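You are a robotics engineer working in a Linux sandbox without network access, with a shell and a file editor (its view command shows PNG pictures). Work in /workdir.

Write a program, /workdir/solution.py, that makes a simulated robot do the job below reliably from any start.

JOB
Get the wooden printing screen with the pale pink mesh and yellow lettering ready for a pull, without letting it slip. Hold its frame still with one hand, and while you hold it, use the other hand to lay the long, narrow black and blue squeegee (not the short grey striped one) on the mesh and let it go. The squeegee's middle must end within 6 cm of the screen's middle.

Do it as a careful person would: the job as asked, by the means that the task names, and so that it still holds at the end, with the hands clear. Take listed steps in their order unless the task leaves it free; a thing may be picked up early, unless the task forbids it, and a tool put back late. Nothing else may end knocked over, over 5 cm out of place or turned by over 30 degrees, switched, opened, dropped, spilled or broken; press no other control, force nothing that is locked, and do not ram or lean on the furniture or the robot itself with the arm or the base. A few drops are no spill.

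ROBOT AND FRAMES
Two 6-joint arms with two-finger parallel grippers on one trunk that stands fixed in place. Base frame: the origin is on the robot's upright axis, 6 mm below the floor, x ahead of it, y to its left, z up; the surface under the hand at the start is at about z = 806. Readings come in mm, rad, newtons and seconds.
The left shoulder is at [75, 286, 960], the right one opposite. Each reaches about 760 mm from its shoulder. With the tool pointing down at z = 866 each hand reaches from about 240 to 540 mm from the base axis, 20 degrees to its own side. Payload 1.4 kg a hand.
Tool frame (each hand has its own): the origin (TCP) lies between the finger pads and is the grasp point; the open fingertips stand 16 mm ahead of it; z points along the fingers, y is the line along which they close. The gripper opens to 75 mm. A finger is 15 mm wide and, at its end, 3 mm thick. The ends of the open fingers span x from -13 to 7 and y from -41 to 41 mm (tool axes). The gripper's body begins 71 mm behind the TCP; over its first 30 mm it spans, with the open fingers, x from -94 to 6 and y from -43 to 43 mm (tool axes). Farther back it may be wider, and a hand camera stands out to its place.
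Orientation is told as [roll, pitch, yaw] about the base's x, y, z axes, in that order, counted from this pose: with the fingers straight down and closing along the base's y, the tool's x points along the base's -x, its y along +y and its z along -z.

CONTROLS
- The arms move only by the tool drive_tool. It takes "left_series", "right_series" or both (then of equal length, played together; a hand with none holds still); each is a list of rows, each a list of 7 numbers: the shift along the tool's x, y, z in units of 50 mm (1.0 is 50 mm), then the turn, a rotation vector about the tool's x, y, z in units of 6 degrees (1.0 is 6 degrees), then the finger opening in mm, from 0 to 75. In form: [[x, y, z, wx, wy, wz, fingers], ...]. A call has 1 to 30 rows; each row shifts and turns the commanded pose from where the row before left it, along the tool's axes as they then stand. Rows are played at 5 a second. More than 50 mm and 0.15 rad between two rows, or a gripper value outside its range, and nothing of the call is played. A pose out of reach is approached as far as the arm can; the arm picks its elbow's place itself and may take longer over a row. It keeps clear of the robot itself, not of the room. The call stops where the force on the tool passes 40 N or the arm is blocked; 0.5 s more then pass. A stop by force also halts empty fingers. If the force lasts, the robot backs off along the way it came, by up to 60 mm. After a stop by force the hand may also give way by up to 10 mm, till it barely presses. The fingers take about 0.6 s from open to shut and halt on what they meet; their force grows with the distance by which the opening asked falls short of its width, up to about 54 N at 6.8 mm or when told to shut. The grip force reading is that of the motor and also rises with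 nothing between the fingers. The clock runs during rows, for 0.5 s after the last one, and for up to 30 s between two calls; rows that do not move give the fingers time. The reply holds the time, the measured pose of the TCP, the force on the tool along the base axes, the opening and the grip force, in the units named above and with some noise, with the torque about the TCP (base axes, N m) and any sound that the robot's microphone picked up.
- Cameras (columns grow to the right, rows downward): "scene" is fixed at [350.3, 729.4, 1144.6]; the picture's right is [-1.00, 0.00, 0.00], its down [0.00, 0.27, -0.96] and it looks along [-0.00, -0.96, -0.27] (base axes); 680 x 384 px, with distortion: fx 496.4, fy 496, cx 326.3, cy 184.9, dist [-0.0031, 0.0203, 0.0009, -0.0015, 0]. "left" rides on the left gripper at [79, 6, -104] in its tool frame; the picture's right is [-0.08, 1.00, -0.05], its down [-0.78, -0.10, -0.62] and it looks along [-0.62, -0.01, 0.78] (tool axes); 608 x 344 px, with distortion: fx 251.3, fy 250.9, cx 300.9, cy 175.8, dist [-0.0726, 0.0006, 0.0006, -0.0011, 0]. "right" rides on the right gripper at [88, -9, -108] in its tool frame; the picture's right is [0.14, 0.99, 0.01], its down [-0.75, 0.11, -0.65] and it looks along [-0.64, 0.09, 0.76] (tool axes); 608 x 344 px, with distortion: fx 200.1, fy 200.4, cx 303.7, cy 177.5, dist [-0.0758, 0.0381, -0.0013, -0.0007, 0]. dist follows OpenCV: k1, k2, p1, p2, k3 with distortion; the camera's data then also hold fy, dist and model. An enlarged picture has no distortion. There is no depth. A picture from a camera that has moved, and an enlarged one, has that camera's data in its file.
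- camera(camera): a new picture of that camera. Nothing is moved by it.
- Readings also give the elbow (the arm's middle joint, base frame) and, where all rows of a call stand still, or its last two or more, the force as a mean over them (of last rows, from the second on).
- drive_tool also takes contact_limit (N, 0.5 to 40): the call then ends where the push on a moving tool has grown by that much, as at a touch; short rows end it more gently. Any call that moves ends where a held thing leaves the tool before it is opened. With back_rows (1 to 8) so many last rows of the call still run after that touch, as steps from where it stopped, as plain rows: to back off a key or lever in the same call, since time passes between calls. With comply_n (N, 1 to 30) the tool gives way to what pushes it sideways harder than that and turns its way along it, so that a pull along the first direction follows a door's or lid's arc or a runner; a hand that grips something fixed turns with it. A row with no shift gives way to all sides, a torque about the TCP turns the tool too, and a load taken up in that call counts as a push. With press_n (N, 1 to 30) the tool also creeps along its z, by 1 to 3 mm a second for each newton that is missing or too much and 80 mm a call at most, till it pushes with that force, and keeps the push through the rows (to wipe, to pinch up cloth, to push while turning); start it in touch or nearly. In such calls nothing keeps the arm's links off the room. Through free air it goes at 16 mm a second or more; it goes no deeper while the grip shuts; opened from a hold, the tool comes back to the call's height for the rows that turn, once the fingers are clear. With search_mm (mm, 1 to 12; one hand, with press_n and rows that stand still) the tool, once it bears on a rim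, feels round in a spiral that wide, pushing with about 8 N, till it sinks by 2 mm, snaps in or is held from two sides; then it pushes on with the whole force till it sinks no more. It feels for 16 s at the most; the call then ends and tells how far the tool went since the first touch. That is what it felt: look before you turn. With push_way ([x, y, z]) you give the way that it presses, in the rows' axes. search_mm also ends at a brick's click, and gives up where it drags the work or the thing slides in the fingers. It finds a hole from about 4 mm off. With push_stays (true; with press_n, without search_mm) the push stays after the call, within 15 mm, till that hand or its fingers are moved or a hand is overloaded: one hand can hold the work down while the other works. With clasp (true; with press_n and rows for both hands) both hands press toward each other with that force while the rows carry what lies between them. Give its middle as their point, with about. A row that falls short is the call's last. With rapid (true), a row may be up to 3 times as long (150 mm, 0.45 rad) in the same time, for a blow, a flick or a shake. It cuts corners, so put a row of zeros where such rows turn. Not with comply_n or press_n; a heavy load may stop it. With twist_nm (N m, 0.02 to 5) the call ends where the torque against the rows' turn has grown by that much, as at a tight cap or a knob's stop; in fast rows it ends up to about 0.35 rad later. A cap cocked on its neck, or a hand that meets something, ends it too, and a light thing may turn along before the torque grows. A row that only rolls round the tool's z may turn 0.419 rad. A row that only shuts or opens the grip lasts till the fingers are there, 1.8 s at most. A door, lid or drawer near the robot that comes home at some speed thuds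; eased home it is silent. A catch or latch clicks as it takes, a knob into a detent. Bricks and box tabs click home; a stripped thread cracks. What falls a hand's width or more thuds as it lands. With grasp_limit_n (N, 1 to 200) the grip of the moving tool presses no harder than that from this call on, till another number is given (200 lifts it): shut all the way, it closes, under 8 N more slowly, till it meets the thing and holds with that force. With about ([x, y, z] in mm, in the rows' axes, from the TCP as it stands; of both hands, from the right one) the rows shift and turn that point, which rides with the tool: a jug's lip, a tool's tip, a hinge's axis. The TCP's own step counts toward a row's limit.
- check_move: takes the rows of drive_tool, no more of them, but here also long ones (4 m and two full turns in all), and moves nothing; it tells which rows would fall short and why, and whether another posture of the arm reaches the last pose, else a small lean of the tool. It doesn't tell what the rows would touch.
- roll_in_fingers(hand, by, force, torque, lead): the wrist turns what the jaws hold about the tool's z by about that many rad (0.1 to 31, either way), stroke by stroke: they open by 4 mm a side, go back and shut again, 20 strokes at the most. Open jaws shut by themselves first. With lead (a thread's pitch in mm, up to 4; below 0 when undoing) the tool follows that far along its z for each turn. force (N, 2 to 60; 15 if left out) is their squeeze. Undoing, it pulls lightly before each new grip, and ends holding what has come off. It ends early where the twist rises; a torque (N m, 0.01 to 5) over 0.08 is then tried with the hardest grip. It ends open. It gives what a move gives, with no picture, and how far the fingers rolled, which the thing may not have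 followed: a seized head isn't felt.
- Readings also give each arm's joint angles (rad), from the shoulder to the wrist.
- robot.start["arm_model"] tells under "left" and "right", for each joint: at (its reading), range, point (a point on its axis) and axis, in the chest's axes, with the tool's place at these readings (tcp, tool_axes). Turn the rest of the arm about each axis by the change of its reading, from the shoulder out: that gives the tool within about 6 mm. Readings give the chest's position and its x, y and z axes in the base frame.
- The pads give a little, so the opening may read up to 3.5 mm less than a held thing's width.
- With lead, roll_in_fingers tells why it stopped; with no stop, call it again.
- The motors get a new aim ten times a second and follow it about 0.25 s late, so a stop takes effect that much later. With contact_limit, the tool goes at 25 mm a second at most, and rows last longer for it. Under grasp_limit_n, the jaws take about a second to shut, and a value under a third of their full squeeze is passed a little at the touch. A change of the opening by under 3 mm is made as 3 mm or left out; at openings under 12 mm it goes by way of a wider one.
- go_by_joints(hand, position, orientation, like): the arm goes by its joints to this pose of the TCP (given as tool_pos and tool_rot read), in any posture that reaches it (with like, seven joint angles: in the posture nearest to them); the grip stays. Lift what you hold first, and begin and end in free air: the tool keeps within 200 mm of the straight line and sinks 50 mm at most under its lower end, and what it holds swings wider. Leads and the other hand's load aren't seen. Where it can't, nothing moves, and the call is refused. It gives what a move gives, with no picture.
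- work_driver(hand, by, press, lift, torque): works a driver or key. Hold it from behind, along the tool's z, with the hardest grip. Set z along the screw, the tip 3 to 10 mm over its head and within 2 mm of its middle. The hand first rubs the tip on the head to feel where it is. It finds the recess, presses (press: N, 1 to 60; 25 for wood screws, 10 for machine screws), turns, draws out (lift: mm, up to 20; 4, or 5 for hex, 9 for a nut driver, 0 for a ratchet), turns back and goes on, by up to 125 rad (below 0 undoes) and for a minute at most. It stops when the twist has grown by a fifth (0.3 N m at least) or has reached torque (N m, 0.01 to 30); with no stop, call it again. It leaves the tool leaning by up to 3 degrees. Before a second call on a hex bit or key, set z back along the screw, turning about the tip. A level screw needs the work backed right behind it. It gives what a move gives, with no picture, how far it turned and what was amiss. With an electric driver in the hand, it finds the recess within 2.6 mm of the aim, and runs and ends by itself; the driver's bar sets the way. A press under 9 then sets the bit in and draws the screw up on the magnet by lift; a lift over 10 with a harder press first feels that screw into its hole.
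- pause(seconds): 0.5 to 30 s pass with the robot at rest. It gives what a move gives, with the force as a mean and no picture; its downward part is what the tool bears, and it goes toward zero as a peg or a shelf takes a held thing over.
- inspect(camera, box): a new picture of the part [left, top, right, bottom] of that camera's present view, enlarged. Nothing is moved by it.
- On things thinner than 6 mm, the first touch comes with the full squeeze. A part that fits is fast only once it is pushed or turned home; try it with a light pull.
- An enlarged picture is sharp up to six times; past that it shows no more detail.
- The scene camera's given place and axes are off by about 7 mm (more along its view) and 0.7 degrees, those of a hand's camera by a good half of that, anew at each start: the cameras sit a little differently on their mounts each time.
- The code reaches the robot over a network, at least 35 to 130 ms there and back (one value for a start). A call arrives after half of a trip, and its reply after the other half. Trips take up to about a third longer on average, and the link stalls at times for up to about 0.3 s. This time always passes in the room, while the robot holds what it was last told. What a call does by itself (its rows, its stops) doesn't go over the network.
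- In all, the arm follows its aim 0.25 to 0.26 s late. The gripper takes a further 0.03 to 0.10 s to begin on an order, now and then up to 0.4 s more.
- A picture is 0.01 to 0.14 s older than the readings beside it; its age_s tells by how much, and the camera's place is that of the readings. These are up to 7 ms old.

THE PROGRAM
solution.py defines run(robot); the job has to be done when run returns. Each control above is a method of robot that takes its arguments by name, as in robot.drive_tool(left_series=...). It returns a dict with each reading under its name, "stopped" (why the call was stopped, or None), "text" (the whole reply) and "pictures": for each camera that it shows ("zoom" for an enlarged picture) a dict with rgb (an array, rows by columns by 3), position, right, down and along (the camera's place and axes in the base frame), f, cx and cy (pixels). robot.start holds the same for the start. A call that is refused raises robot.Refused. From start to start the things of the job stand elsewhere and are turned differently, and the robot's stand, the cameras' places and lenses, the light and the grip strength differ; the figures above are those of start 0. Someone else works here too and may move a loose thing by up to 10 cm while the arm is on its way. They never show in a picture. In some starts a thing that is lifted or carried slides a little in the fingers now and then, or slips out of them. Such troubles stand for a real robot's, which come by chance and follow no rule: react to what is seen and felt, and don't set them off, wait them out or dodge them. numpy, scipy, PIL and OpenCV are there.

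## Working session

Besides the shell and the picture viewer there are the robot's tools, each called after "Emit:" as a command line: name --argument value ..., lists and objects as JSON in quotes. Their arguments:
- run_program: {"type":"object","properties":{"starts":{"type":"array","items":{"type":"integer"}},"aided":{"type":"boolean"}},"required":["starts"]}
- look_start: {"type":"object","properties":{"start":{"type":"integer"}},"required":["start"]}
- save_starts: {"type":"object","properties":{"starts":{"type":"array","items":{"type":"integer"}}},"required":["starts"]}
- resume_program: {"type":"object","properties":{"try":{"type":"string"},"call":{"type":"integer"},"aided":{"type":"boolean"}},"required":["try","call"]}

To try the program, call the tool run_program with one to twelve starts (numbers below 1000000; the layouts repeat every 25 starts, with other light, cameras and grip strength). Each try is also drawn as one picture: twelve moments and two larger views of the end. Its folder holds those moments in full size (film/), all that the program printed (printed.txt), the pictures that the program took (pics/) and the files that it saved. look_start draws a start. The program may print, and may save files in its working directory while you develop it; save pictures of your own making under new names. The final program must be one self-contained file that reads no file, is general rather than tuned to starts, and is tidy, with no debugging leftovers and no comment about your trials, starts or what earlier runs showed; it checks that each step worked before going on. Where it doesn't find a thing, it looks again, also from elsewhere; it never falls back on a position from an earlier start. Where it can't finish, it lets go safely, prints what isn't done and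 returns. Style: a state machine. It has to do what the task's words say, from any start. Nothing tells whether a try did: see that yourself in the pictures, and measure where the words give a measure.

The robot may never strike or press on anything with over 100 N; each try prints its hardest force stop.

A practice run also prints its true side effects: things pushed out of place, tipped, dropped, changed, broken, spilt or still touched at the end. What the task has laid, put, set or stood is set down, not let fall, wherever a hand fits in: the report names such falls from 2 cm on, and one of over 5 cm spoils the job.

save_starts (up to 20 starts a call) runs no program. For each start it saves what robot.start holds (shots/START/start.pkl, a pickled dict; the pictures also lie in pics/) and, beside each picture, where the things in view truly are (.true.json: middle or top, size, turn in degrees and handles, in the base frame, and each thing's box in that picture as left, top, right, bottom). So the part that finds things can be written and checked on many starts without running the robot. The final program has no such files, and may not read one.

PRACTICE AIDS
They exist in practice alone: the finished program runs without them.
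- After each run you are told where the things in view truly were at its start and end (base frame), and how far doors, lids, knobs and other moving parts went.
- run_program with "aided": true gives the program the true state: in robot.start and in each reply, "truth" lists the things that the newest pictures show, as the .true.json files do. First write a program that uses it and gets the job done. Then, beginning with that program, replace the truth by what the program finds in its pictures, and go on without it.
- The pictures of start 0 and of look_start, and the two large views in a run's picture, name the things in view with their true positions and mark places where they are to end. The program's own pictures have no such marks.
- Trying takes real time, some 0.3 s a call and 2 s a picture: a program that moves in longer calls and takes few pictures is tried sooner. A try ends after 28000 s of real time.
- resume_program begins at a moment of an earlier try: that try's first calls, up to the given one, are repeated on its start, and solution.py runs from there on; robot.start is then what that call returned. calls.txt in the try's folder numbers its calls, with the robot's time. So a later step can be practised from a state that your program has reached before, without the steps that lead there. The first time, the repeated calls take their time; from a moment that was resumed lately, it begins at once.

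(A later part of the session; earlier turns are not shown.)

```bash
cd /workdir && ls runs | tail -5 && cat runs/013_start344/trace.txt | cut -c1-220 | head -120
```

```text
012_start336
012_start338
012_start344
013_start314
013_start344
find_screen #0 t0 w 74.9 74.9
  L0 scene S sup 0.97 n 176 err [10.3 -3.9 -2.3] -0.0 truetilt 0 tilt [0.7 0.3] t5.5
find_squeegee #2 t1 w 74.9 74.9
    mv l [ 64.6 152.4 -15.6] err [-1.3 -0.7 -0.7] [0.1 0.5 0.1] F [2.0, -1.4, 1.8]
  L1 left S sup 0.93 n 122 err [19.7  6.5  6.1] 1.8 truetilt 0 tilt [-0.1  2. ] t1.8
  L2 left Q sup 0.95 n 59 err [ 8.3 -1.4 -6.6] 1.2 truetilt 0 tilt [ 0.9 -2.8] t1.5
reach_for_frame #5 t10 w 74.9 74.9
  PLAN hold [ 38. 122.] h2| grip s-60 l32 h-82->-24| off [10.2 -9.6] skew -27 roll 5 room 23 slack 16
    mv r [284.3 220.6 -32.9] err [-1.1 -0.4  3.2] [ 0.3 -0.4 -0.1] F [-12.5, -2.1, -4.8]
  L3 right S sup 0.88 n 93 err [-2.7  0.5 -4.5] 0.7 truetilt 0 tilt [ 0.3 -1.2] t2.4
    mv r [ -2.5  -1.2 -82.2] err [-0.3  0.2  0.7] [-0.1  0.  -0.2] F [-7.1, -0.1, -1.0]
  L4 right S sup 0.91 n 80 err [-0.3  1.5 -3.7] 0.8 truetilt 0 tilt [ 0.2 -0. ] t3.2
    mv r [ -0.1   0.2 -42.8] err [ 3.  -0.6  2.6] [ 0.1 -0.3 -0.3] F [3.4, 0.3, 2.8]
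    mv r [-3.   0.6 -2.6] err [-0.1 -0.4 -2.9] [-0.   0.1  0.4] F [6.4, -0.4, -0.1]
grip_frame #13 t31 w 74.9 74.9
  L5 right S sup 0.88 n 64 err [-0.1  2.3 -3.1] 0.8 truetilt 0 tilt [0.  0.1] t2.2
  TRUE peach [556.0, -144.0, 813.0] 92.0 0 [800.0, 826.0]
  grip r (0,) 25.9 18.1 [0.6, -1.4, 0.0] z 821.2 7.1s
reach_for_squeegee #16 t39 w 74.9 25.9
  PLAN hold [ 38. 122.] h3| grip s-60 l32 h-82->-23| off [13.8 -2.3] skew -27 roll 5 room 30 slack 21
    mv l [ 95.6 -32.5 -74.4] err [1.  1.3 2.4] [ 0.2 -0.8 -0. ] F [-4.3, -1.0, -0.7]
  L6 left S sup 0.90 n 113 err [ 5.8  1.5 -2.3] 1.6 truetilt 0 tilt [ 0.1 -0.7] t1.7
  L7 left Q sup 0.92 n 60 err [ 1.2 -5.4 -2.8] 1.1 truetilt 0 tilt [-0.6  1.4] t0.9
    mv l [-20.1  -9.7 -68.9] err [ 3.8 -0.3  4.8] [-0.4 -0.7 -0.2] F [0.7, -0.6, 1.9]
    mv l [-3.8  0.3 -4.8] err [ 0.6 -0.6  0.4] [-0.2  0.2 -0.2] F [-0.1, 0.2, 1.0]
  L8 left S sup 0.85 n 83 err [ 3.8 -1.4 -2.7] 2.5 truetilt 0 tilt [-0.3  0.3] t1.7
  L9 left Q sup 0.93 n 61 err [-0.6 -7.7 -2.5] 0.8 truetilt 0 tilt [-0.4  0.9] t1.0
    mv l [  0.   -0.9 -14.7] err [-2.1 -0.4  0.2] [-0.5  0.3  0. ] F [0.6, 0.9, 1.7]
    mv l [  2.1   0.4 -20.2] err [-0.8 -0.1 -1.3] [ 0.1  0.2 -0.1] F [0.9, 0.0, 2.2]
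grip_squeegee #25 t56 w 74.9 25.9
  L10 left Q sup 0.94 n 52 err [-0.5 -6.9 -2.7] 0.9 truetilt 0 tilt [-0.5  0.3] t0.6
  touch [ 1.1 -0.2 -3.9] [2.1, 1.2, 6.8]
  TRUE peach [555.0, -144.0, 813.0] 92.0 0 [800.0, 826.0]
  TRUE long  [414.0, 119.0, 812.0] -82.0 0 [800.0, 823.0]
  grip l (0,) 51.6 60.1 [1.6, 0.7, 6.1] z 818.7 1.5s
lift #29 t62 w 51.6 25.9
  TRUE peach [556.0, -144.0, 813.0] 92.0 0 [800.0, 825.0]
  TRUE long  [405.0, 126.0, 835.0] -82.0 3 [819.0, 852.0]
    mv l [ 0.  0. 50.] err [ -8.6   5.8 -22.2] [1.8 2.1 0.1] F [0.9, 0.8, -5.8]
  TRUE long  [413.0, 122.0, 857.0] -82.0 1 [843.0, 870.0]
    mv l [ 8.6 -5.8 22.2] err [-0.1  2.6 -1.7] [1.  0.2 0.3] F [0.4, 0.5, -5.3]
bring_over_mesh #31 t64 w 51.6 25.9
  L11 left Q sup 0.97 n 41 err [-412.3 -122.  -848.7] 82.8 truetilt 1 tilt [-0.1 -0.2] t0.5
  inhand pinch [-58.1   0.   14.7] -> [-58.8   0.8  17.2] rot [0.1 0.2 0.8]
  L12 left S sup 0.91 n 48 err [ 9.4 -2.7  1.5] 0.1 truetilt 0 tilt [ 0.8 -0.6] t2.1
  PLAN hold [ 38. 122.] h3| grip s-59 l32 h-82->-24| off [13.8 -2.3] skew -27 roll 5 room 30 slack 20
  TRUE long  [538.0, -126.0, 869.0] -27.0 4 [854.0, 884.0]
    mv l [  79.2 -288.6    3.4] err [-3.9  1.4 14.3] [-0.2  0.3 -0.9] F [-6.2, 7.1, -4.6]
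bring_over_mesh #34 t72 w 51.6 25.9
  L13 left Q sup 0.95 n 38 err [-538.2  126.  -858.4] 26.9 truetilt 4 tilt [-0.  -0.3] t0.4
  inhand pinch [-58.8   0.8  17.2] -> [-58.6   0.8  17.2] rot [ 0.   0.3 -0.1]
  L14 left S sup 0.86 n 63 err [ 1.1 -9.4  9.9] 1.6 truetilt 0 tilt [-0.9 -1.5] t1.6
lay_down #36 t73 w 51.6 25.9
  TRUE long  [545.0, -139.0, 856.0] -25.0 4 [838.0, 873.0]
    mv l [  6.4 -16.2 -12.3] err [1.4 0.7 0.2] [0.1 0.1 0.1] F [-10.7, 12.7, -5.5]
  TRUE long  [543.0, -139.0, 832.0] -25.0 5 [813.0, 852.0]
    mv l [ -1.4  -0.7 -14.2] err [-1.2  0.6 -7. ] [ 0.9  0.9 -0. ] F [6.7, -6.3, -1.6]
  TRUE long  [543.0, -138.0, 829.0] -25.0 5 [810.0, 848.0]
    mv l [ 1.2 -0.6  7. ] err [-1.7  1.4 -9.9] [0.8 0.5 0.1] F [5.3, -4.8, -3.2]
  TRUE long  [549.0, -143.0, 816.0] -25.0 4 [801.0, 831.0]
  touch [  5.9  -5.3 -16. ] [5.1, -4.2, -1.2]
let_squeegee_go #40 t82 w 51.6 25.9
  TRUE long  [549.0, -144.0, 814.0] -25.0 0 [803.0, 825.0]
  grip l (75.0,) 74.6 0.1 [6.2, -4.3, -0.3] z 837.1 1.5s
    mv l [-2.8  2.9 42. ] err [ 2.3 -1.9  2.2] [-0.5 -0.5 -0.1] F [0.3, 0.7, -2.2]
check_result #42 t84 w 74.6 25.9
    mv l [-75.5 105.1  96.8] err [ 0.2 -3.4  3.7] [-0.2 -0.4  0.3] F [5.4, -5.2, 1.6]
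  L15 left S sup 0.83 n 119 err [ 9.2 -9.9 11.8] 2.0 truetilt 0 tilt [2.2 2.1] t2.0
  L16 left Q sup 0.98 n 63 err [ 11.2 -14.5  -8.7] 2.4 truetilt 0 tilt [-1.3  1.5] t0.8
The squeegee's middle is 15 mm from the screen's.
let_frame_go #45 t88 w 74.6 25.9
  TRUE peach [559.0, -153.0, 813.0] 89.0 0 [800.0, 825.0]
  TRUE long  [548.0, -164.0, 814.0] -32.0 0 [803.0, 825.0]
    mv l [-88.5 249.8  18.3] err [2.  2.3 1.9] [-0.2 -0.3 -0.1] F [3.2, -2.2, 2.0]
  grip r (75.0,) 74.9 0.2 [-1.9, -1.3, 0.4] z 820.4 1.8s
    mv r [  0.    0.  129.6] err [0.9 0.9 0.3] [ 0.  -0.3  0.2] F [-6.3, -1.2, -2.8]
  mount [(5, array([-3.1,  0.4,  0.1]), array([1.8, 1.6, 0. ])), (3, array([ 7.5, -2.3, -0.6]), array([ 0.5, -1.2, -0. ]))]
Done: the squeegee lies in the middle of the mesh and both hands are clear.
```

```bash
cd /workdir && wc -l src/*.py && cat src/e_job.py
```

```text
  104 src/a_geometry.py
  326 src/b_vision.py
  215 src/c_plan.py
  118 src/d_hand.py
  317 src/e_job.py
   77 src/z_dev.py
 1157 total
# ---------------------------------------------------------------- the job

BAR_WIDTHS, SQUEEGEE_WIDTHS = (15, 31), (43, 59)  # openings at which the fingers have hold of each
GUARD = {"contact_limit": 26}  # above the joints' friction
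SQUEEGEE_BODY = xyz(*grid(np.linspace(-114, 114, 21), (-22, 0, 22)), SQUEEGEE_HEIGHT / 2)
SLIDE = np.array([20, 3, 8, 0.7 * DEG, 25 * DEG, 2 * DEG])  # how the squeegee can shift and turn between the pads
WORK_MIDDLE = lying((450, 0, TABLE_Z), 0)
LOOKOUTS = [(330, 220, 1000), (400, 400, 980), (420, 150, 980), (250, 300, 1000)]  # y is toward the hand's own side
GOAL_DISTANCE = 54.0  # between the middles, with room for the cameras' error


def levelled(pose, pivot):
    """The pose of a thing known to lie flat, with its seeming tilt taken as the camera's; and that correction."""
    correction = turn_about(pivot, np.cross(pose[:3, 2], UP))
    return lying(place_of(correction @ pose), heading_of(correction @ pose)), correction


def moved_by(pose, other):
    """The most that a thing's middle or ends differ between two poses, seen from above."""
    marks = xyz([-100, 0, 100])
    return length((carry(pose, marks) - carry(other, marks))[:, :2]).max()


class Job:
    """A state machine: each state is a method that gives the next state, or None at the end."""

    MOST_VISITS = 9

    def __init__(self, robot):
        self.robot, self.refused = Link(robot), robot.Refused
        self.scene_gains = colour_gains(robot.start["pictures"]["scene"]["rgb"])
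        self.holder, self.layer = Hand(self.robot, "right"), Hand(self.robot, "left")
        self.screen = self.squeegee = self.plan = None
        self.trouble = None

    def run(self):
        state, visits = self.find_screen, Counter()
        while state:
            visits[state] += 1
            if visits[state] > self.MOST_VISITS:
                state = self.fail(f"the step '{state.__name__.replace('_', ' ')}' keeps going wrong")
            try:
                state = state()
            except self.refused as refusal:
                state = None if self.trouble else self.fail(f"the robot refused a call ({refusal})")
        print(f"Not done: the squeegee was not laid in the middle of the held screen, as {self.trouble}."
              if self.trouble else "Done: the squeegee lies in the middle of the mesh and both hands are clear.")

    def fail(self, trouble):
        self.trouble = trouble
        return self.give_up

    # ------------------------------------------------------------ looking

    def hand_view(self, hand):
        return hand.view(self.layer if hand is self.holder else self.holder)

    def scene_view(self):
        picture = self.robot.picture("scene")
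        view = View(picture, self.scene_gains, camera_pose(picture), np.array(picture["position"]))
        for hand in (self.holder, self.layer):
            view.hide_balls(hand.balls(hand.pose), Arm.RADII)
        return view

    def go_to_lookout(self, hand, index=0):
        x, y, z = LOOKOUTS[index]
        hand.rise_to(TABLE_Z + LOOK_HEIGHT)
        hand.move(hand.within_reach(shift((x, y * np.sign(hand.base[1]), z)) @ turn(xyz(y=-10 * DEG)) @ DOWNWARD, 12))

    def see_screen(self, view, hand, guess, flat, heading, least=20):
        """The screen's pose in this view, or None. A good sighting also levels the view and its hand's axes."""
        sighting = locate(SCREEN, view, guess, spread_of(flat, 20, (6 if hand else 1.5) * DEG, heading), view.pivot)
        if sighting.support < 0.64 or sighting.count < least:
            return None
        screen, correction = levelled(sighting.pose, view.pivot)
        view.pose = correction @ view.pose
        if hand:
            hand.skew = rotation_of(correction @ turn(hand.skew))
        return screen

    def see_screen_again(self, view, hand):
        return self.see_screen(view, hand, self.screen, 45, 9 * DEG, least=28)

    def see_squeegee(self, view, guess, flat, heading):
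        """The loose squeegee's pose in this view, or None. It is taken to lie flat unless it is over a bar."""
        guess = lying((*place_of(guess)[:2], place_of(self.screen)[2]), heading_of(guess))
        sighting = locate(SQUEEGEE, view, guess, spread_of(flat, 18, 4 * DEG, heading), view.pivot)
        squeegee, _ = levelled(sighting.pose, view.pivot)
        if self.rests_on_frame(sighting.pose):
            guess = lying((*place_of(sighting.pose)[:2], place_of(guess)[2] + 14), heading_of(sighting.pose))
            sighting = locate(SQUEEGEE, view, guess, spread_of(45, 20, 22 * DEG, np.pi), place_of(guess))
            squeegee = sighting.pose if self.rests_on_frame(sighting.pose) else levelled(sighting.pose, place_of(guess))[0]
        return squeegee if sighting.support > 0.74 and sighting.count > 18 else None

    def rests_on_frame(self, squeegee):
        return gap_to_bars(self.screen, carry(squeegee, SQUEEGEE_BODY)).min() < 0

    def see_squeegee_in_hand(self, view):
        """Update the plan's grip by how the squeegee sits in the fingers now, and mask it in the view."""
        tool, grip = self.layer.pose, self.plan.grip
        sighting = locate(SQUEEGEE, view.in_axes_of(tool @ inverse(grip)), np.eye(4), SLIDE, carry(grip, [PINCH])[0])
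        if sighting.support > 0.74 and sighting.count > 12:
            self.plan = self.plan._replace(grip=inverse(sighting.pose) @ grip)
        view.hide_balls(carry(tool @ inverse(self.plan.grip), SQUEEGEE_BODY), np.full(len(SQUEEGEE_BODY), 14))

    def replan(self):
        """Choose anew all that isn't yet in a hand. False if nothing can be reached."""
        holder, layer = self.holder, self.layer
        holds = only(self.plan.hold) if holder.holds(BAR_WIDTHS) else frame_holds(holder, self.screen)
        grips = only(self.plan.grip) if layer.holds(SQUEEGEE_WIDTHS) else squeegee_grips(layer, self.squeegee, self.screen)
        plan = best_plan(holder, layer, self.screen, self.squeegee, holds, grips, mesh_spots(layer, self.screen))
        self.plan = plan or self.plan
        return plan is not None

    # ------------------------------------------------------------ states

    def find_screen(self):
        for lookout in (None, *range(len(LOOKOUTS)), None):
            hand = None if lookout is None else self.holder
            if hand:
                self.go_to_lookout(self.layer)
                self.go_to_lookout(hand, lookout)
            view = self.hand_view(hand) if hand else self.scene_view()
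            screen = self.see_screen(view, hand, shift(xyz(y=-100)) @ WORK_MIDDLE, 290, np.pi, least=50)
            if screen is not None and has_pale_mesh(view, screen):
                self.screen = screen
                return self.find_squeegee
        return self.fail("the screen is nowhere to be seen")

    def find_squeegee(self):
        for lookout in (*range(len(LOOKOUTS)), None):
            hand = None if lookout is None else self.layer
            if hand:
                self.go_to_lookout(hand, lookout)
            view = self.hand_view(hand) if hand else self.scene_view()
            self.see_screen_again(view, hand)
            self.squeegee = self.see_squeegee(view, shift(xyz(y=130)) @ WORK_MIDDLE, 360, np.pi)
            if self.squeegee is not None:
                return self.reach_for_squeegee if self.holder.holds(BAR_WIDTHS) else self.reach_for_frame
        return self.fail("the squeegee is nowhere to be seen")

    def reach_for_frame(self):
        """Bring the open fingers down astride a bar in steps, looking before each: the screen may get moved."""
        hand = self.holder
        if not self.replan():
            return self.fail("the hands can't reach both things")
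        hand.rise_to(place_of(self.screen)[2] + LOOK_HEIGHT)
        hand.move(hand.within_reach(raised(self.screen @ self.plan.hold, LOOK_HEIGHT), 10))
        for height in (HOVER_HEIGHT, 0):
            screen = self.see_screen(self.hand_view(hand), hand, self.screen, 125, 35 * DEG)
            if screen is None:
                self.go_to_lookout(hand)
                return self.find_screen
            moved, self.screen = moved_by(screen, self.screen), screen
            hold = screen @ self.plan.hold
            if moved > (50 if height else 25) or hand.slack(hold, HOVER_HEIGHT) < 4:
                return self.reach_for_frame
            hand.settle(raised(hold, HOVER_HEIGHT), 4)
        return self.grip_frame if hand.settle(hold, 3, tries=2, **GUARD) < 8 else self.reach_for_frame

    def grip_frame(self):
        """Centre the fingers on the bar, so that shutting them doesn't drag the screen."""
        hand = self.holder
        screen = self.see_screen(self.hand_view(hand), hand, self.screen, 25, 6 * DEG, least=14)
        if screen is None or moved_by(screen, self.screen) > 15:
            return self.reach_for_frame
        self.screen = raised(screen, place_of(self.screen)[2] - place_of(screen)[2])
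        beside = place_of(inverse(hand.pose) @ self.screen @ self.plan.hold)[1]
        hand.settle(hand.pose @ shift(xyz(y=beside)), 1.5, tries=2)
        hand.grip(0, grasp_limit_n=16)
        if hand.holds(BAR_WIDTHS):
            return self.reach_for_squeegee
        hand.grip(OPEN)
        return self.reach_for_frame

    def reach_for_squeegee(self):
        """Bring the open fingers down astride the squeegee in steps, looking before each."""
        hand = self.layer
        if not self.replan():
            return self.fail("the squeegee is out of reach")
        hand.rise_to(place_of(self.screen)[2] + LOOK_HEIGHT)
        hand.move(hand.within_reach(raised(self.squeegee @ self.plan.grip, LOOK_HEIGHT), 10))
        for height in (HOVER_HEIGHT, 0):
            view = self.hand_view(hand)
            self.see_screen_again(view, hand)
            squeegee = self.see_squeegee(view, self.squeegee, 125, np.pi)
            if squeegee is None:
                return self.find_squeegee
            moved, self.squeegee = moved_by(squeegee, self.squeegee), squeegee
            grip = squeegee @ self.plan.grip
            if moved > (45 if height else 25) or hand.slack(grip, HOVER_HEIGHT) < 0:
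                return self.reach_for_squeegee
            hand.settle(raised(grip, HOVER_HEIGHT), 3.5)
        hand.move(raised(grip, 28), **GUARD)
        return self.grip_squeegee if hand.settle(raised(grip, 8), 3.5, **GUARD) < 9 else self.reach_for_squeegee

    def grip_squeegee(self):
        hand = self.layer
        squeegee = self.see_squeegee(self.hand_view(hand), self.squeegee, 40, 20 * DEG)
        if squeegee is None or moved_by(squeegee, self.squeegee) > 18:
            return self.reach_for_squeegee
        self.squeegee = squeegee
        if self.rests_on_frame(squeegee):
            hand.settle(raised(squeegee @ self.plan.grip, -3), 2.5, **GUARD)
        else:
            hand.touch_down(10)
        hand.grip(0)
        if hand.holds(SQUEEGEE_WIDTHS):
            return self.lift
        hand.grip(OPEN)
        return self.reach_for_squeegee

    def lift(self):
        hand = self.layer
        beside_plan = place_of(inverse(self.squeegee) @ hand.pose) - place_of(self.plan.grip)
        self.plan = self.plan._replace(grip=shift(beside_plan * (1, 0, 0)) @ self.plan.grip)
        hand.settle(raised(hand.pose, CARRY_HEIGHT), 6, tries=2)
        return self.bring_over_mesh

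    def bring_over_mesh(self):
        """Carry the squeegee low over the frame to its spot; again, till a picture shows it over the spot."""
        hand = self.layer
        view = self.hand_view(hand)
        if not hand.holds(SQUEEGEE_WIDTHS):
            return self.recover_squeegee
        self.see_squeegee_in_hand(view)
        screen = self.see_screen_again(view, hand)
        if screen is not None and hand.distance_to(screen) < 160:
            self.screen = screen
        self.squeegee = hand.pose @ inverse(self.plan.grip)
        now = inverse(self.screen) @ self.squeegee
        if moved_by(now, self.plan.spot) < 20 and tilt_of(inverse(self.plan.spot) @ now) < 7 * DEG \
                and hand.slack(self.screen @ self.plan.spot @ self.plan.grip) > 0:
            return self.lay_down
        if not self.replan():
            return self.fail("the middle of the screen is out of reach")
        over = raised(self.screen @ self.plan.spot @ self.plan.grip, CARRY_HEIGHT)
        hand.rise_to(hand.height + CARRY_HEIGHT - 5 - lowest_point(now))
        hand.move(over, speed=90)
        return self.bring_over_mesh

    def lay_down(self):
        hand = self.layer
        goal = self.screen @ self.plan.spot @ self.plan.grip
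        for height in (36, 22, 10):
            hand.settle(raised(goal, height), 6, tries=2, **GUARD)
            if not hand.holds(SQUEEGEE_WIDTHS):
                return self.recover_squeegee
        hand.touch_down(hand.height - place_of(goal)[2])
        if hand.height - place_of(goal)[2] > 13:
            hand.rise_to(place_of(goal)[2] + CARRY_HEIGHT)
            return self.bring_over_mesh
        return self.let_squeegee_go

    def let_squeegee_go(self):
        hand = self.layer
        hand.grip(OPEN)
        if hand.width < SQUEEGEE_WIDTHS[1]:
            return self.let_squeegee_go
        hand.rise_to(hand.height + HOVER_HEIGHT)
        if self.holder.holds(BAR_WIDTHS):
            return self.check_result
        self.holder.grip(OPEN)
        self.go_to_lookout(self.holder)
        return self.find_screen

    def check_result(self):
        """Measure the squeegee against the screen in one picture, while the frame is still held."""
        hand = self.layer
        hand.move(hand.viewpoint(place_of(self.screen), self.holder.balls(self.holder.pose)))
        for lookout in (None, 2, 0):
            if lookout is not None:
                self.go_to_lookout(hand, lookout)
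            view = self.hand_view(hand)
            screen = self.see_screen_again(view, hand)
            if screen is None:
                continue
            self.screen = screen
            self.squeegee = self.see_squeegee(view, screen @ self.plan.spot, 100, np.pi)
            if self.squeegee is not None:
                spot = inverse(screen) @ self.squeegee
                print(f"The squeegee's middle is {length(place_of(spot)[:2]):.0f} mm from the screen's.")
                in_place = length(place_of(spot)[:2]) < GOAL_DISTANCE and room_on_mesh(spot) > -3
                return self.let_frame_go if in_place else self.reach_for_squeegee
        return self.find_squeegee

    def recover_squeegee(self):
        """The squeegee has left the fingers: look for it below the hand."""
        hand = self.layer
        below = hand.pose
        hand.rise_to(hand.height + HOVER_HEIGHT)
        hand.grip(OPEN)
        hand.rise_to(place_of(self.screen)[2] + LOOK_HEIGHT + 40)
        view = self.hand_view(hand)
        self.see_screen_again(view, hand)
        self.squeegee = self.see_squeegee(view, below @ inverse(self.plan.grip), 150, np.pi)
        return self.find_squeegee if self.squeegee is None else self.reach_for_squeegee

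    def let_frame_go(self):
        self.go_to_lookout(self.layer)
        self.holder.grip(OPEN)
        if self.holder.width < 2 * BAR_WIDTHS[1] and not self.trouble:
            return self.let_frame_go
        self.holder.rise_to(TABLE_Z + LOOK_HEIGHT + 40)
        return None

    def give_up(self):
        """Set the squeegee down if it is in the fingers, then clear the hands."""
        hand = self.layer
        if hand.opening == 0 and hand.width > 10:
            hand.touch_down(hand.height - place_of(self.screen)[2])
        hand.grip(OPEN)
        return self.let_frame_go


def run(robot):
    Job(robot).run()
```

```bash
cd /workdir && cat src/d_hand.py src/c_plan.py
```

```text
# ---------------------------------------------------------------- driving the robot

class Link:
    """The robot's controls, with the newest value of each reading."""

    def __init__(self, robot):
        self.robot, self.readings = robot, dict(robot.start)

    def call(self, control, **arguments):
        reply = getattr(self.robot, control)(**arguments)
        self.readings.update(reply)
        return reply

    def picture(self, camera):
        """A picture taken with the arms at rest, and fresh readings to go with it."""
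        self.call("pause", seconds=0.5)
        return self.call("camera", camera=camera)["pictures"][camera]


class Hand(Arm):
    """One arm with its gripper and camera."""

    def __init__(self, link, side):
        self.robot, self.side, self.opening = link, side, OPEN
        picture = link.readings["pictures"][side]
        self.gains = colour_gains(picture["rgb"])
        self.mount = inverse(self.read_pose) @ camera_pose(picture)
        self.mount_errors = []  # where the camera shows the open fingertips, less where they are, in tool axes
        super().__init__(link.readings["arm_model"][side], np.array(link.readings["chest position"]),
                         place_of(self.mount))

    def reading(self, name):
        return self.robot.readings[f"{self.side}_{name}"]

    @property
    def read_pose(self):
        axes = turn(Rotation.from_euler("xyz", self.reading("tool_rot")).as_rotvec())
        return shift(self.reading("tool_pos")) @ axes @ DOWNWARD

    @property
    def pose(self):
        return turn_about(self.reading("tool_pos"), self.skew) @ self.read_pose

    @property
    def height(self):
        return self.reading("tool_pos")[2]

    @property
    def width(self):
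        return self.reading("grip_width")

    def holds(self, widths):
        return self.opening == 0 and widths[0] < self.width < widths[1]

    def distance_to(self, goal):
        return length(place_of(goal) - place_of(self.pose))

    def _way(self, start, goal, speed):
        """Poses a row apart from start to goal, easing in and out and bending inward where the reach ends."""
        ends = np.array([start, goal])
        headings = self.heading(ends)
        leans = rotation_of(turn(xyz(z=-headings)) @ ends @ DOWNWARD)[:, :2]
        first, last = np.c_[place_of(ends), leans, headings, np.clip(self.posture(ends).slack, -2, 16)]
        count = int(max(length((last - first)[:3]) / (speed / 5), length((last - first)[3:6]) / 0.08)) + 1
        blend = first + (last - first) * (1 - np.cos(np.pi * np.arange(1, count + 1) / count))[:, None] / 2
        poses = lying(blend[:, :3], blend[:, 5]) @ turn(blend[:, 3:6] * (1, 1, 0)) @ DOWNWARD
        return [self.within_reach(pose, slack - 0.1) for pose, slack in zip(poses, blend[:, 6])]

    def _drive(self, rows, **options):
        return self.robot.call("drive_tool", **{f"{self.side}_series": rows}, **options)["stopped"] is None

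    def _stand(self, rows, **options):
        return self._drive([[0.0] * 6 + [self.opening]] * rows, **options)

    def move(self, goal, speed=130.0, **options):
        """Go to the pose. False if a touch or anything else stopped the hand on its way."""
        poses = self.as_read(np.array([self.pose] + self._way(self.pose, goal, speed)))
        steps = inverse(poses[:-1]) @ poses[1:]
        shifts = place_of(steps) / np.maximum(length(place_of(steps)) * 1.02, 50)[:, None]
        rows = np.c_[shifts, rotation_of(steps) / (6 * DEG), np.full(len(steps), self.opening)]
        return all(self._drive(part.tolist(), **options) for part in np.array_split(rows, (len(rows) + 29) // 30))

    def settle(self, goal, within, tries=3, **options):
        """Go to the pose and take up what the soft joints leave short of it. Gives the distance that remains."""
        for _ in range(tries):
            if self.distance_to(goal) < within and length(rotation_of(inverse(goal) @ self.pose)) < 1.5 * DEG:
                break
            self.move(goal, speed=70, **options)
        return self.distance_to(goal)

    def rise_to(self, height):
        if self.height < height - 8:
            self.settle(self.within_reach(raised(self.pose, height - self.height), 4), 8, tries=2)

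    def touch_down(self, distance):
        """Sink till the hand bears lightly on what lies about that far below it."""
        down = -self.pose[2, :3]
        self._stand(int(np.clip(distance / 3 + 6, 6, 20)), press_n=3, push_way=down.tolist())

    def grip(self, opening, **options):
        self.opening = opening
        self._stand(4, **options)

    def view(self, other):
        """A new picture from this hand's camera, its mounting checked by the fingertips, with the hands masked."""
        picture = self.robot.picture(self.side)
        if self.width > OPEN - 1:
            tips = fit(FINGERTIPS, View(picture, self.gains, self.mount, np.zeros(3)), np.eye(4),
                       spread_of(5, 5, 0.1 * DEG, 0.1 * DEG), np.zeros(3), np.zeros(6))
            if tips.support > 0.7:
                self.mount_errors.append(place_of(tips.pose))
        error = np.median(self.mount_errors or [np.zeros(3)], 0)
        view = View(picture, self.gains, self.pose @ shift(-error) @ self.mount, place_of(self.pose))
        view.hide_own_hand(self.pose, self.width)
        view.hide_balls(other.balls(other.pose), Arm.RADII)
        return view


# ---------------------------------------------------------------- what the arms can reach

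PINCH = np.array([-3.0, 0.0, 6.0])  # where the fingertips bear on a low thing, in tool axes
TIP_CORNERS = np.array([[6.0, 0.0, 16.0], [-9.0, 0.0, 16.0]])
LOOK_HEIGHT, HOVER_HEIGHT, CARRY_HEIGHT = 110.0, 42.0, 50.0  # over the pose of a grip or of laying down

Posture = namedtuple("Posture", "shoulder elbow knuckle wrist outward slack")


class Arm:
    """An arm's links: a turning base, three joints in one upright plane, then a sideways joint and a roll."""

    # Balls round the fingers and the gripper's body (tool axes), then the radii of all of the arm's balls.
    HAND_BALLS = np.array([[0, 36, 2], [0, -36, 2], [-16, 42, -35], [-16, -42, -35], [-30, 35, -68],
                           [-30, -35, -68], [-60, 0, -88], [-44, 0, -125], [-44, 0, -165]], float)
    RADII = np.array([14, 14, 26, 26, 40, 40, 42, 36, 36] + [22, 14] + [40, 44, 42, 42, 46, 52, 46], float)

    def __init__(self, model, chest, camera_place):
        points, axes = np.array(model["point"]) + chest, np.array(model["axis"])
        tool = shift(np.array(model["tcp"]) + chest)
        tool[:3, :3] = np.transpose(model["tool_axes"])
        wrist = points[5] + axes[5] * dot(points[6] - points[5], axes[5])
        self.base = xyz(*points[0, :2], points[1, 2])
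        self.shoulder_offset = length(points[1] - self.base)
        self.upper, self.fore = length(points[3] - points[1]), length(points[4] - points[3])
        self.link = length(wrist - points[4])
        self.wrist = carry(inverse(tool), [wrist])
        self.camera_place = camera_place
        bend = np.arccos(dot(unit(points[4] - points[3]), unit(wrist - points[4])))
        self.bend_range = np.array(model["range"][4]) + bend - model["at"][4]
        self.roll_limit = min(np.abs(model["range"][6]))
        self.skew = np.zeros(3)  # the turn from the tool's axes as they are read to where the camera shows them

    def as_read(self, tool):
        return turn_about(place_of(tool), -self.skew) @ tool

    def posture(self, tool):
        """The joints' places for tool poses. Slack is the room left to the limits, in mm or half degrees."""
        tool = self.as_read(tool)
        wrist, way = carry(tool, self.wrist)[..., 0, :], tool[..., :3, 2]
        radial = unit((wrist - self.base) * (1, 1, 0))
        sideways = np.cross(UP, radial)
        link = unit(way - sideways * dot(way, sideways)[..., None])
        shoulder, knuckle = self.base + self.shoulder_offset * radial, wrist - self.link * link
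        span, line = length(knuckle - shoulder), unit(knuckle - shoulder)
        along = (span ** 2 + self.upper ** 2 - self.fore ** 2) / (2 * span)
        above = np.sqrt(np.maximum(self.upper ** 2 - along ** 2, 0))
        elbow = shoulder + line * along[..., None] + np.cross(line, sideways) * above[..., None]
        fore, outward = unit(knuckle - elbow), np.cross(link, sideways)
        bend = np.arctan2(dot(np.cross(fore, link), sideways), dot(fore, link))
        roll = np.arccos(np.clip(-dot(tool[..., :3, 0], outward), -1, 1))
        angles = np.min([self.bend_range[1] - bend, bend - self.bend_range[0], self.roll_limit - roll], 0)
        slack = np.min([self.upper + self.fore - 6 - span, span - 150, angles / (0.5 * DEG)], 0)
        return Posture(shoulder, elbow, knuckle, wrist, outward, slack)

    def slack(self, tool, height=0.0):
        """The slack both at the tool poses and that much higher."""
        return np.minimum(self.posture(tool).slack, self.posture(raised(tool, height)).slack)

    def heading(self, tool):
        """Where the hand faces, counted so that going from one value to another never passes the wrist's stops."""
        offset = place_of(tool) - self.base
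        bearing = np.arctan2(offset[..., 1], offset[..., 0])
        return bearing + wrap(heading_of(tool @ DOWNWARD) - bearing)

    def balls(self, tool):
        """The centres of balls, of RADII, that cover the hand, its camera and the arm."""
        joints = self.posture(tool)
        hand = np.vstack([self.HAND_BALLS, self.camera_place, self.camera_place * (0.45, 1, 1.05)])
        links = [joints.wrist + 60 * joints.outward]
        links += [joints.knuckle + share * (joints.elbow - joints.knuckle) for share in np.linspace(0, 1, 5)]
        links += [(joints.elbow + joints.shoulder) / 2]
        return np.concatenate([carry(tool, hand), np.stack(links, -2)], -2)

    def within_reach(self, tool, slack):
        """The pose, drawn toward the shoulder as far as it takes to reach it."""
        inward = unit((self.base - self.posture(tool).wrist) * (1, 1, 0))
        options = shift(np.arange(0, 200, 2.0)[:, None] * inward) @ tool
        return options[np.argmax(np.minimum(self.posture(options).slack, slack))]

    def viewpoint(self, target, other_balls, height=165.0):
        """A pose short of the target, clear of the other arm, from which the camera shows it ahead of the fingers."""
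        x, y, _ = target - self.base
        back = np.arange(70, 331, 20.0)
        lean = np.arctan2(back, height) * 0.6 - 5 * DEG
        options = lying(target, np.arctan2(y, x)) @ shift(xyz(-back, 0, height)) @ turn(xyz(y=-lean)) @ DOWNWARD
        costs = back / 60 + shortfall(self.slack(options), 5, 30)
        return options[np.argmin(costs + shortfall(gap_to_arm(self.balls(options), self.RADII, other_balls), 20, 70))]


def gap_to_arm(centres, radii, arm_balls):
    apart = length(centres[..., :, None, :] - arm_balls)
    return (apart - radii[:, None] - Arm.RADII).min((-1, -2))


def gap_to_trunk(balls):
    """The gap to the beam that bears the arms."""
    beyond = np.maximum(balls[..., ::2] - (135, 870), 0)
    return (length(beyond) - Arm.RADII).min(-1)


def gap_to_bars(screen, points):
    """How far each point is from the frame's bars, seen from above."""
    local = carry(inverse(screen), points)
    return np.maximum(depth_within(FRAME_INNER, local), -depth_within(FRAME_OUTER, local))


def shortfall(value, least, comfortable):
    """A cost that is 0 for a comfortable value, 4 for the least that will do, and UNUSABLE below that."""
    return 4 * (np.maximum(comfortable - value, 0) / (comfortable - least)) ** 2 + UNUSABLE * (value < least)


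# ---------------------------------------------------------------- choosing the grips and the place

UNUSABLE = 1e4


def grid(*choices):
    return np.array(list(product(*choices)), float).T


def grip_on(along, flip, lean, tip_height):
    """The tool's pose, in a long thing's own axes, for a grip across it that leans along it."""
    axes = turn(xyz(z=flip * np.pi)) @ turn(xyz(y=-lean)) @ DOWNWARD @ shift(-PINCH)
    lowest = carry(axes, TIP_CORNERS)[..., 2].min(-1)
    return shift(xyz(along, 0, tip_height - lowest)) @ axes


def frame_holds(arm, screen):
    """Grips across the frame's bars, in the screen's axes, and their costs."""
    holds, costs = [], []
    for start, end, _ in zip(*sides((FRAME_OUTER + FRAME_INNER) / 2)):
        along, flip, lean = grid(np.arange(55, length(end - start) - 52, 28), (0, 1), np.array([0, 12, 24]) * DEG)
        holds.append(lying(start, np.arctan2(*(end - start)[1::-1])) @ grip_on(along, flip, lean, 12.0))
        costs.append((lean / (22 * DEG)) ** 2)
    holds, costs = np.concatenate(holds), np.concatenate(costs)
    facing_the_middle = dot(holds[:, :3, 0], unit(place_of(holds)))
    tools = screen @ holds
    costs += 1 - facing_the_middle + shortfall(arm.slack(tools, HOVER_HEIGHT), 16, 40)
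    return holds, costs + shortfall(gap_to_trunk(arm.balls(tools)), 15, 50)


def squeegee_grips(arm, squeegee, screen):
    """Grips across the squeegee where it lies, in its axes, and their costs."""
    along, flip, lean = grid(np.arange(-60, 61, 15), (0, 1), np.array([-15, 0, 12, 22, 32]) * DEG)
    grips = grip_on(along, flip, lean, 1.5)
    tools = squeegee @ grips
    fingers = carry(tools, xyz(*grid((-20, 6), (-44, 44)), 5))
    crowding = np.maximum(12 - gap_to_bars(screen, fingers).min(-1), 0)
    costs = (along / 20) ** 2 + ((lean - 6 * DEG) / (20 * DEG)) ** 2 + (crowding / 4) ** 2
    costs += shortfall(arm.slack(tools, HOVER_HEIGHT), 4, 36)
    return grips, costs + shortfall(gap_to_trunk(arm.balls(tools)), 15, 50)


def squeegee_corners(pose):
    return carry(pose, xyz(*(grid((1, -1), (1, -1)).T * SQUEEGEE_HALF).T))


def lowest_point(pose):
    return squeegee_corners(pose)[..., 2].min(-1)


def room_on_mesh(spot):
    """The gap from the squeegee to the frame, for its pose in the screen's axes."""
    return depth_within(FRAME_INNER, squeegee_corners(spot)).min(-1)


def mesh_spots(arm, screen):
    """Poses to let the squeegee go in, in the screen's axes, and their costs: best in the middle and flat."""
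    nearer = np.arctan2(*carry(inverse(screen), [arm.base])[0, 1::-1])
    offsets = [(0, 0)] + list(product((14, 28, 40), nearer + np.array([-70, -35, 0, 35, 70]) * DEG))
    index, flip, skew, roll = grid(range(len(offsets)), (0, 1), np.arange(-36, 37, 9) * DEG, np.arange(-20, 21, 5) * DEG)
    offset, way = np.array(offsets)[index.astype(int)].T
    middle = xyz(offset * np.cos(way), offset * np.sin(way), 1 + SQUEEGEE_HALF[1] * np.abs(np.sin(roll)))
    spots = lying(middle, skew + flip * np.pi) @ turn(xyz(roll))
    costs = (offset / 18) ** 2 + (roll / (4.5 * DEG)) ** 2 + (skew / (60 * DEG)) ** 2
    costs += shortfall(room_on_mesh(spots), 12, 36)
    return spots[costs < UNUSABLE], costs[costs < UNUSABLE]


def cheapest(costs, count):
    """The indices, per axis, of the cheapest usable entries."""
    order = np.argsort(costs, axis=None)[:count]
    return np.unravel_index(order[costs.flat[order] < UNUSABLE], costs.shape)


def only(pose):
    return pose[None], np.zeros(1)


Plan = namedtuple("Plan", "hold grip spot")


def best_plan(holder, layer, screen, squeegee, holds, grips, spots):
    """The cheapest hold, grip and spot that go together, or None. Each kind comes as (poses, costs)."""
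    (holds, hold_costs), (grips, grip_costs), (spots, spot_costs) = holds, grips, spots
    taking, laying = squeegee @ grips, screen @ spots[:, None] @ grips
    camera_height = carry(laying, [layer.camera_place])[..., 0, 2] - place_of(screen)[2]
    costs = spot_costs[:, None] + grip_costs + 2 * shortfall(layer.slack(laying, CARRY_HEIGHT), 2, 32)
    costs += shortfall(camera_height - BAR_HEIGHT, 20, 32) + ((layer.heading(laying) - layer.heading(taking)) / 2) ** 4
    spot, grip = cheapest(costs, 300)
    hold, = cheapest(hold_costs, 60)
    if not len(spot) or not len(hold):
        return None
    over = raised(laying[spot, grip], CARRY_HEIGHT)
    nearing = shift(0.3 * (place_of(squeegee) - place_of(screen)) * (1, 1, 0)) @ over
    tools = np.array([taking[grip], nearing, over, laying[spot, grip]])
    load = carry(tools @ inverse(grips[grip]), xyz(np.linspace(-1, 1, 5) * SQUEEGEE_HALF[0], 0, 10))
    centres, radii = np.concatenate([layer.balls(tools), load], -2), np.r_[Arm.RADII, np.zeros(5)]
    gaps = np.array([gap_to_arm(centres, radii, balls).min(0) for balls in holder.balls(screen @ holds[hold])])
    totals = hold_costs[hold, None] + costs[spot, grip] + shortfall(gaps, 12, 70)
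    i, j = cheapest(totals, 1)
    return Plan(holds[hold[i[0]]], grips[grip[j[0]]], spots[spot[j[0]]]) if len(i) else None
```

```bash
cd /workdir && cat src/z_dev.py && cat runs/013_start344/calls.txt | cut -c1-200 | tail -22; ls runs/013_start344 runs/013_start344/pics runs/013_start344/film
```

```text
# ---- development log
import pickle as _pk, time as _time
np.set_printoptions(precision=1, suppress=True, linewidth=170)
_run, _locate, _init = run, locate, View.__init__
_LOG, _ST = [], {'truth': {}, 'n': 0}
def _vinit(self, picture, gains, pose, pivot):
    _init(self, picture, gains, pose, pivot); self.src = (picture, gains)
View.__init__ = _vinit
def locate(shape, view, guess, spread, pivot):
    t = _time.process_time(); s = _locate(shape, view, guess, spread, pivot)
    name = 'S' if shape is SCREEN else 'Q'
    tr = _ST['truth'].get('peach printing screen' if name == 'S' else 'long squeegee'); e = place_of(s.pose)
    if tr:
        T = lying(tr['centre'], (tr['yaw'] + 90 * (name == 'S')) * DEG)
        e = f"err {carry(s.pose, [[0, 0, tr['size'][2] / 2]])[0] - place_of(T)} {wrap(heading_of(s.pose) - heading_of(T)) / DEG:.1f} truetilt {tr['tilt']}"
    print(f"  L{len(_LOG)} {_ST['cam']} {name} sup {s.support:.2f} n {s.count:.0f} {e} tilt {np.cross(s.pose[:3, 2], UP)[:2] / DEG} t{_time.process_time() - t:.1f}")
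    _LOG.append(dict(name=name, cam=_ST['cam'], src=view.src, pose=view.pose, vpivot=view.pivot, pivot=pivot, mask=np.packbits(np.isnan(view.measures[..., 0])), guess=guess,
                     spread=tuple(spread), res=tuple(s), truth=dict(_ST['truth']), read=_ST['read'], state=_ST.get('state')))
    return s
class _Rec:
    def __init__(self, r): self.r, self.start, self.Refused = r, r.start, r.Refused
    def __getattr__(self, k):
        def f(**a):
            r = getattr(self.r, k)(**a); _ST['n'] += 1
            for x in r.get('truth') or []:
                o = _ST['truth'].get(x['name'])
                if o and 'yaw' in x and 'yaw' in o and (o['centre'], o['yaw'], o['tilt']) != (x['centre'], x['yaw'], x['tilt']): print('  TRUE', x['name'][:5], x['centre'], x['yaw'], x['tilt'], x['foot_top_z'])
                _ST['truth'][x['name']] = x
            if k in ('camera', 'inspect'): _ST['cam'] = a['camera']; _ST['read'] = {q: v for q, v in r.items() if q not in ('pictures', 'truth', 'text')}
            odd = [l for l in r['text'].split('\n') if not l.startswith(('left_', 'right_', 'clock', 'chest', 'left joints', 'right joints'))]
            if odd and k not in ('camera', 'inspect'): print(f"  #{_ST['n']}", ' | '.join(odd).replace('; the commanded pose now lies on the row\'s line, as far along as the tool got', '').replace('the force on the tool changed by as much as was asked', 'TOUCH')[:330])
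            return r
        return f
def _trace(name):
    f = getattr(Job, name)
    def g(self):
        _ST['state'] = name; print(f"{name} #{_ST['n']} t{self.robot.readings['clock']:.0f} w {self.layer.width} {self.holder.width}")
        r = f(self)
        if name == 'let_frame_go': print('  mount', [(len(h.mount_errors), np.median(h.mount_errors or [np.zeros(3)], 0), h.skew / DEG) for h in (self.layer, self.holder)])
        return r
    g.__name__ = name; setattr(Job, name, g)
_names = list(vars(Job))
for _n in _names[_names.index('find_screen'):_names.index('give_up') + 1]: _trace(_n)
_replan, _move, _touch, _inh = Job.replan, Hand.move, Hand.touch_down, Job.see_squeegee_in_hand
def _r(self):
    ok = _replan(self); p = self.plan
    if ok:
        T = self.screen @ p.spot @ p.grip
        print(f"  PLAN hold {place_of(p.hold)[:2].round()} h{self.holder.heading(self.screen @ p.hold) / DEG:.0f}| grip s{carry(p.grip,[PINCH])[0,0]:.0f} l{-np.arcsin(p.grip[2,0])/DEG:.0f} h{self.layer.heading(self.squeegee@p.grip)/DEG:.0f}->{self.layer.heading(T)/DEG:.0f}| off {place_of(p.spot)[:2]} skew {wrap(heading_of(p.spot),np.pi)/DEG:.0f} roll {tilt_of(p.spot)/DEG:.0f} room {room_on_mesh(p.spot):.0f} slack {self.layer.slack(T,45):.0f}")
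    return ok
def _m(self, goal, *a, **k):
    d = place_of(goal) - place_of(self.pose); ok = _move(self, goal, *a, **k)
    print('    mv', self.side[0], d, 'err', place_of(self.pose) - place_of(goal), rotation_of(self.pose @ inverse(goal)) / DEG, 'F', self.reading('contact_force')); return ok
def _t(self, *a, **k):
    p = place_of(self.pose); r = _touch(self, *a, **k); print('  touch', place_of(self.pose) - p, self.reading('contact_force')); return r
def _i(self, *a):
    g = self.plan.grip; r = _inh(self, *a); n = self.plan.grip
    print('  inhand pinch', carry(g, [PINCH])[0], '->', carry(n, [PINCH])[0], 'rot', rotation_of(g @ inverse(n)) / DEG); return r
Job.replan, Hand.move, Hand.touch_down, Job.see_squeegee_in_hand = _r, _m, _t, _i
_grip = Hand.grip
def _g(self, *a, **k):
    t = self.robot.readings['clock']; _grip(self, *a, **k); print('  grip', self.side[0], a, self.width, self.reading('gripper_force'), self.reading('contact_force'), 'z', self.height, f"{self.robot.readings['clock'] - t:.1f}s")
Hand.grip = _g
def run(robot):
    import sys
    _out = sys.stdout; sys.stdout = open('trace.txt', 'w')
    try: _run2(robot)
    finally:
        sys.stdout.close(); sys.stdout = _out
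        t = open('trace.txt').read().strip().split('\n')
        print(len([l for l in t if l[0].islower()]), 'states;', ' '.join(l for l in t if l[0].isupper()))
def _run2(robot):
    for x in robot.start.get('truth') or []: _ST['truth'][x['name']] = x
    try: _run(_Rec(robot))
    finally: _pk.dump(_LOG, open('log.pkl', 'wb'))
27 57.4 s camera
28 60.5 s drive_tool
29 62.0 s drive_tool
30 63.4 s drive_tool
31 64.4 s drive_tool
32 65.5 s pause
33 65.5 s camera
34 72.1 s drive_tool
35 73.2 s pause
36 73.2 s camera
37 77.0 s drive_tool
38 78.1 s drive_tool
39 79.0 s drive_tool
40 81.6 s drive_tool
41 83.1 s drive_tool
42 84.5 s drive_tool
43 86.5 s drive_tool
44 87.6 s pause
45 87.6 s camera
46 93.1 s drive_tool
47 94.9 s drive_tool
48 97.5 s drive_tool
runs/013_start344:
calls.txt
film
film.png
log.pkl
pics
printed.txt
solution.py
trace.txt

runs/013_start344/film:
00_0s.png
01_1s.png
02_18s.png
03_23s.png
04_30s.png
05_45s.png
06_50s.png
07_62s.png
08_72s.png
09_78s.png
10_93s.png
11_98s.png

runs/013_start344/pics:
000_left.json
000_left.png
000_right.json
000_right.png
000_scene.json
000_scene.png
002_scene.json
002_scene.png
006_left.json
006_left.png
010_right.json
010_right.png
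014_right.json
014_right.png
019_right.json
019_right.png
025_left.json
025_left.png
030_left.json
030_left.png
035_left.json
035_left.png
042_left.json
042_left.png
046_left.json
046_left.png
057_left.json
057_left.png
```

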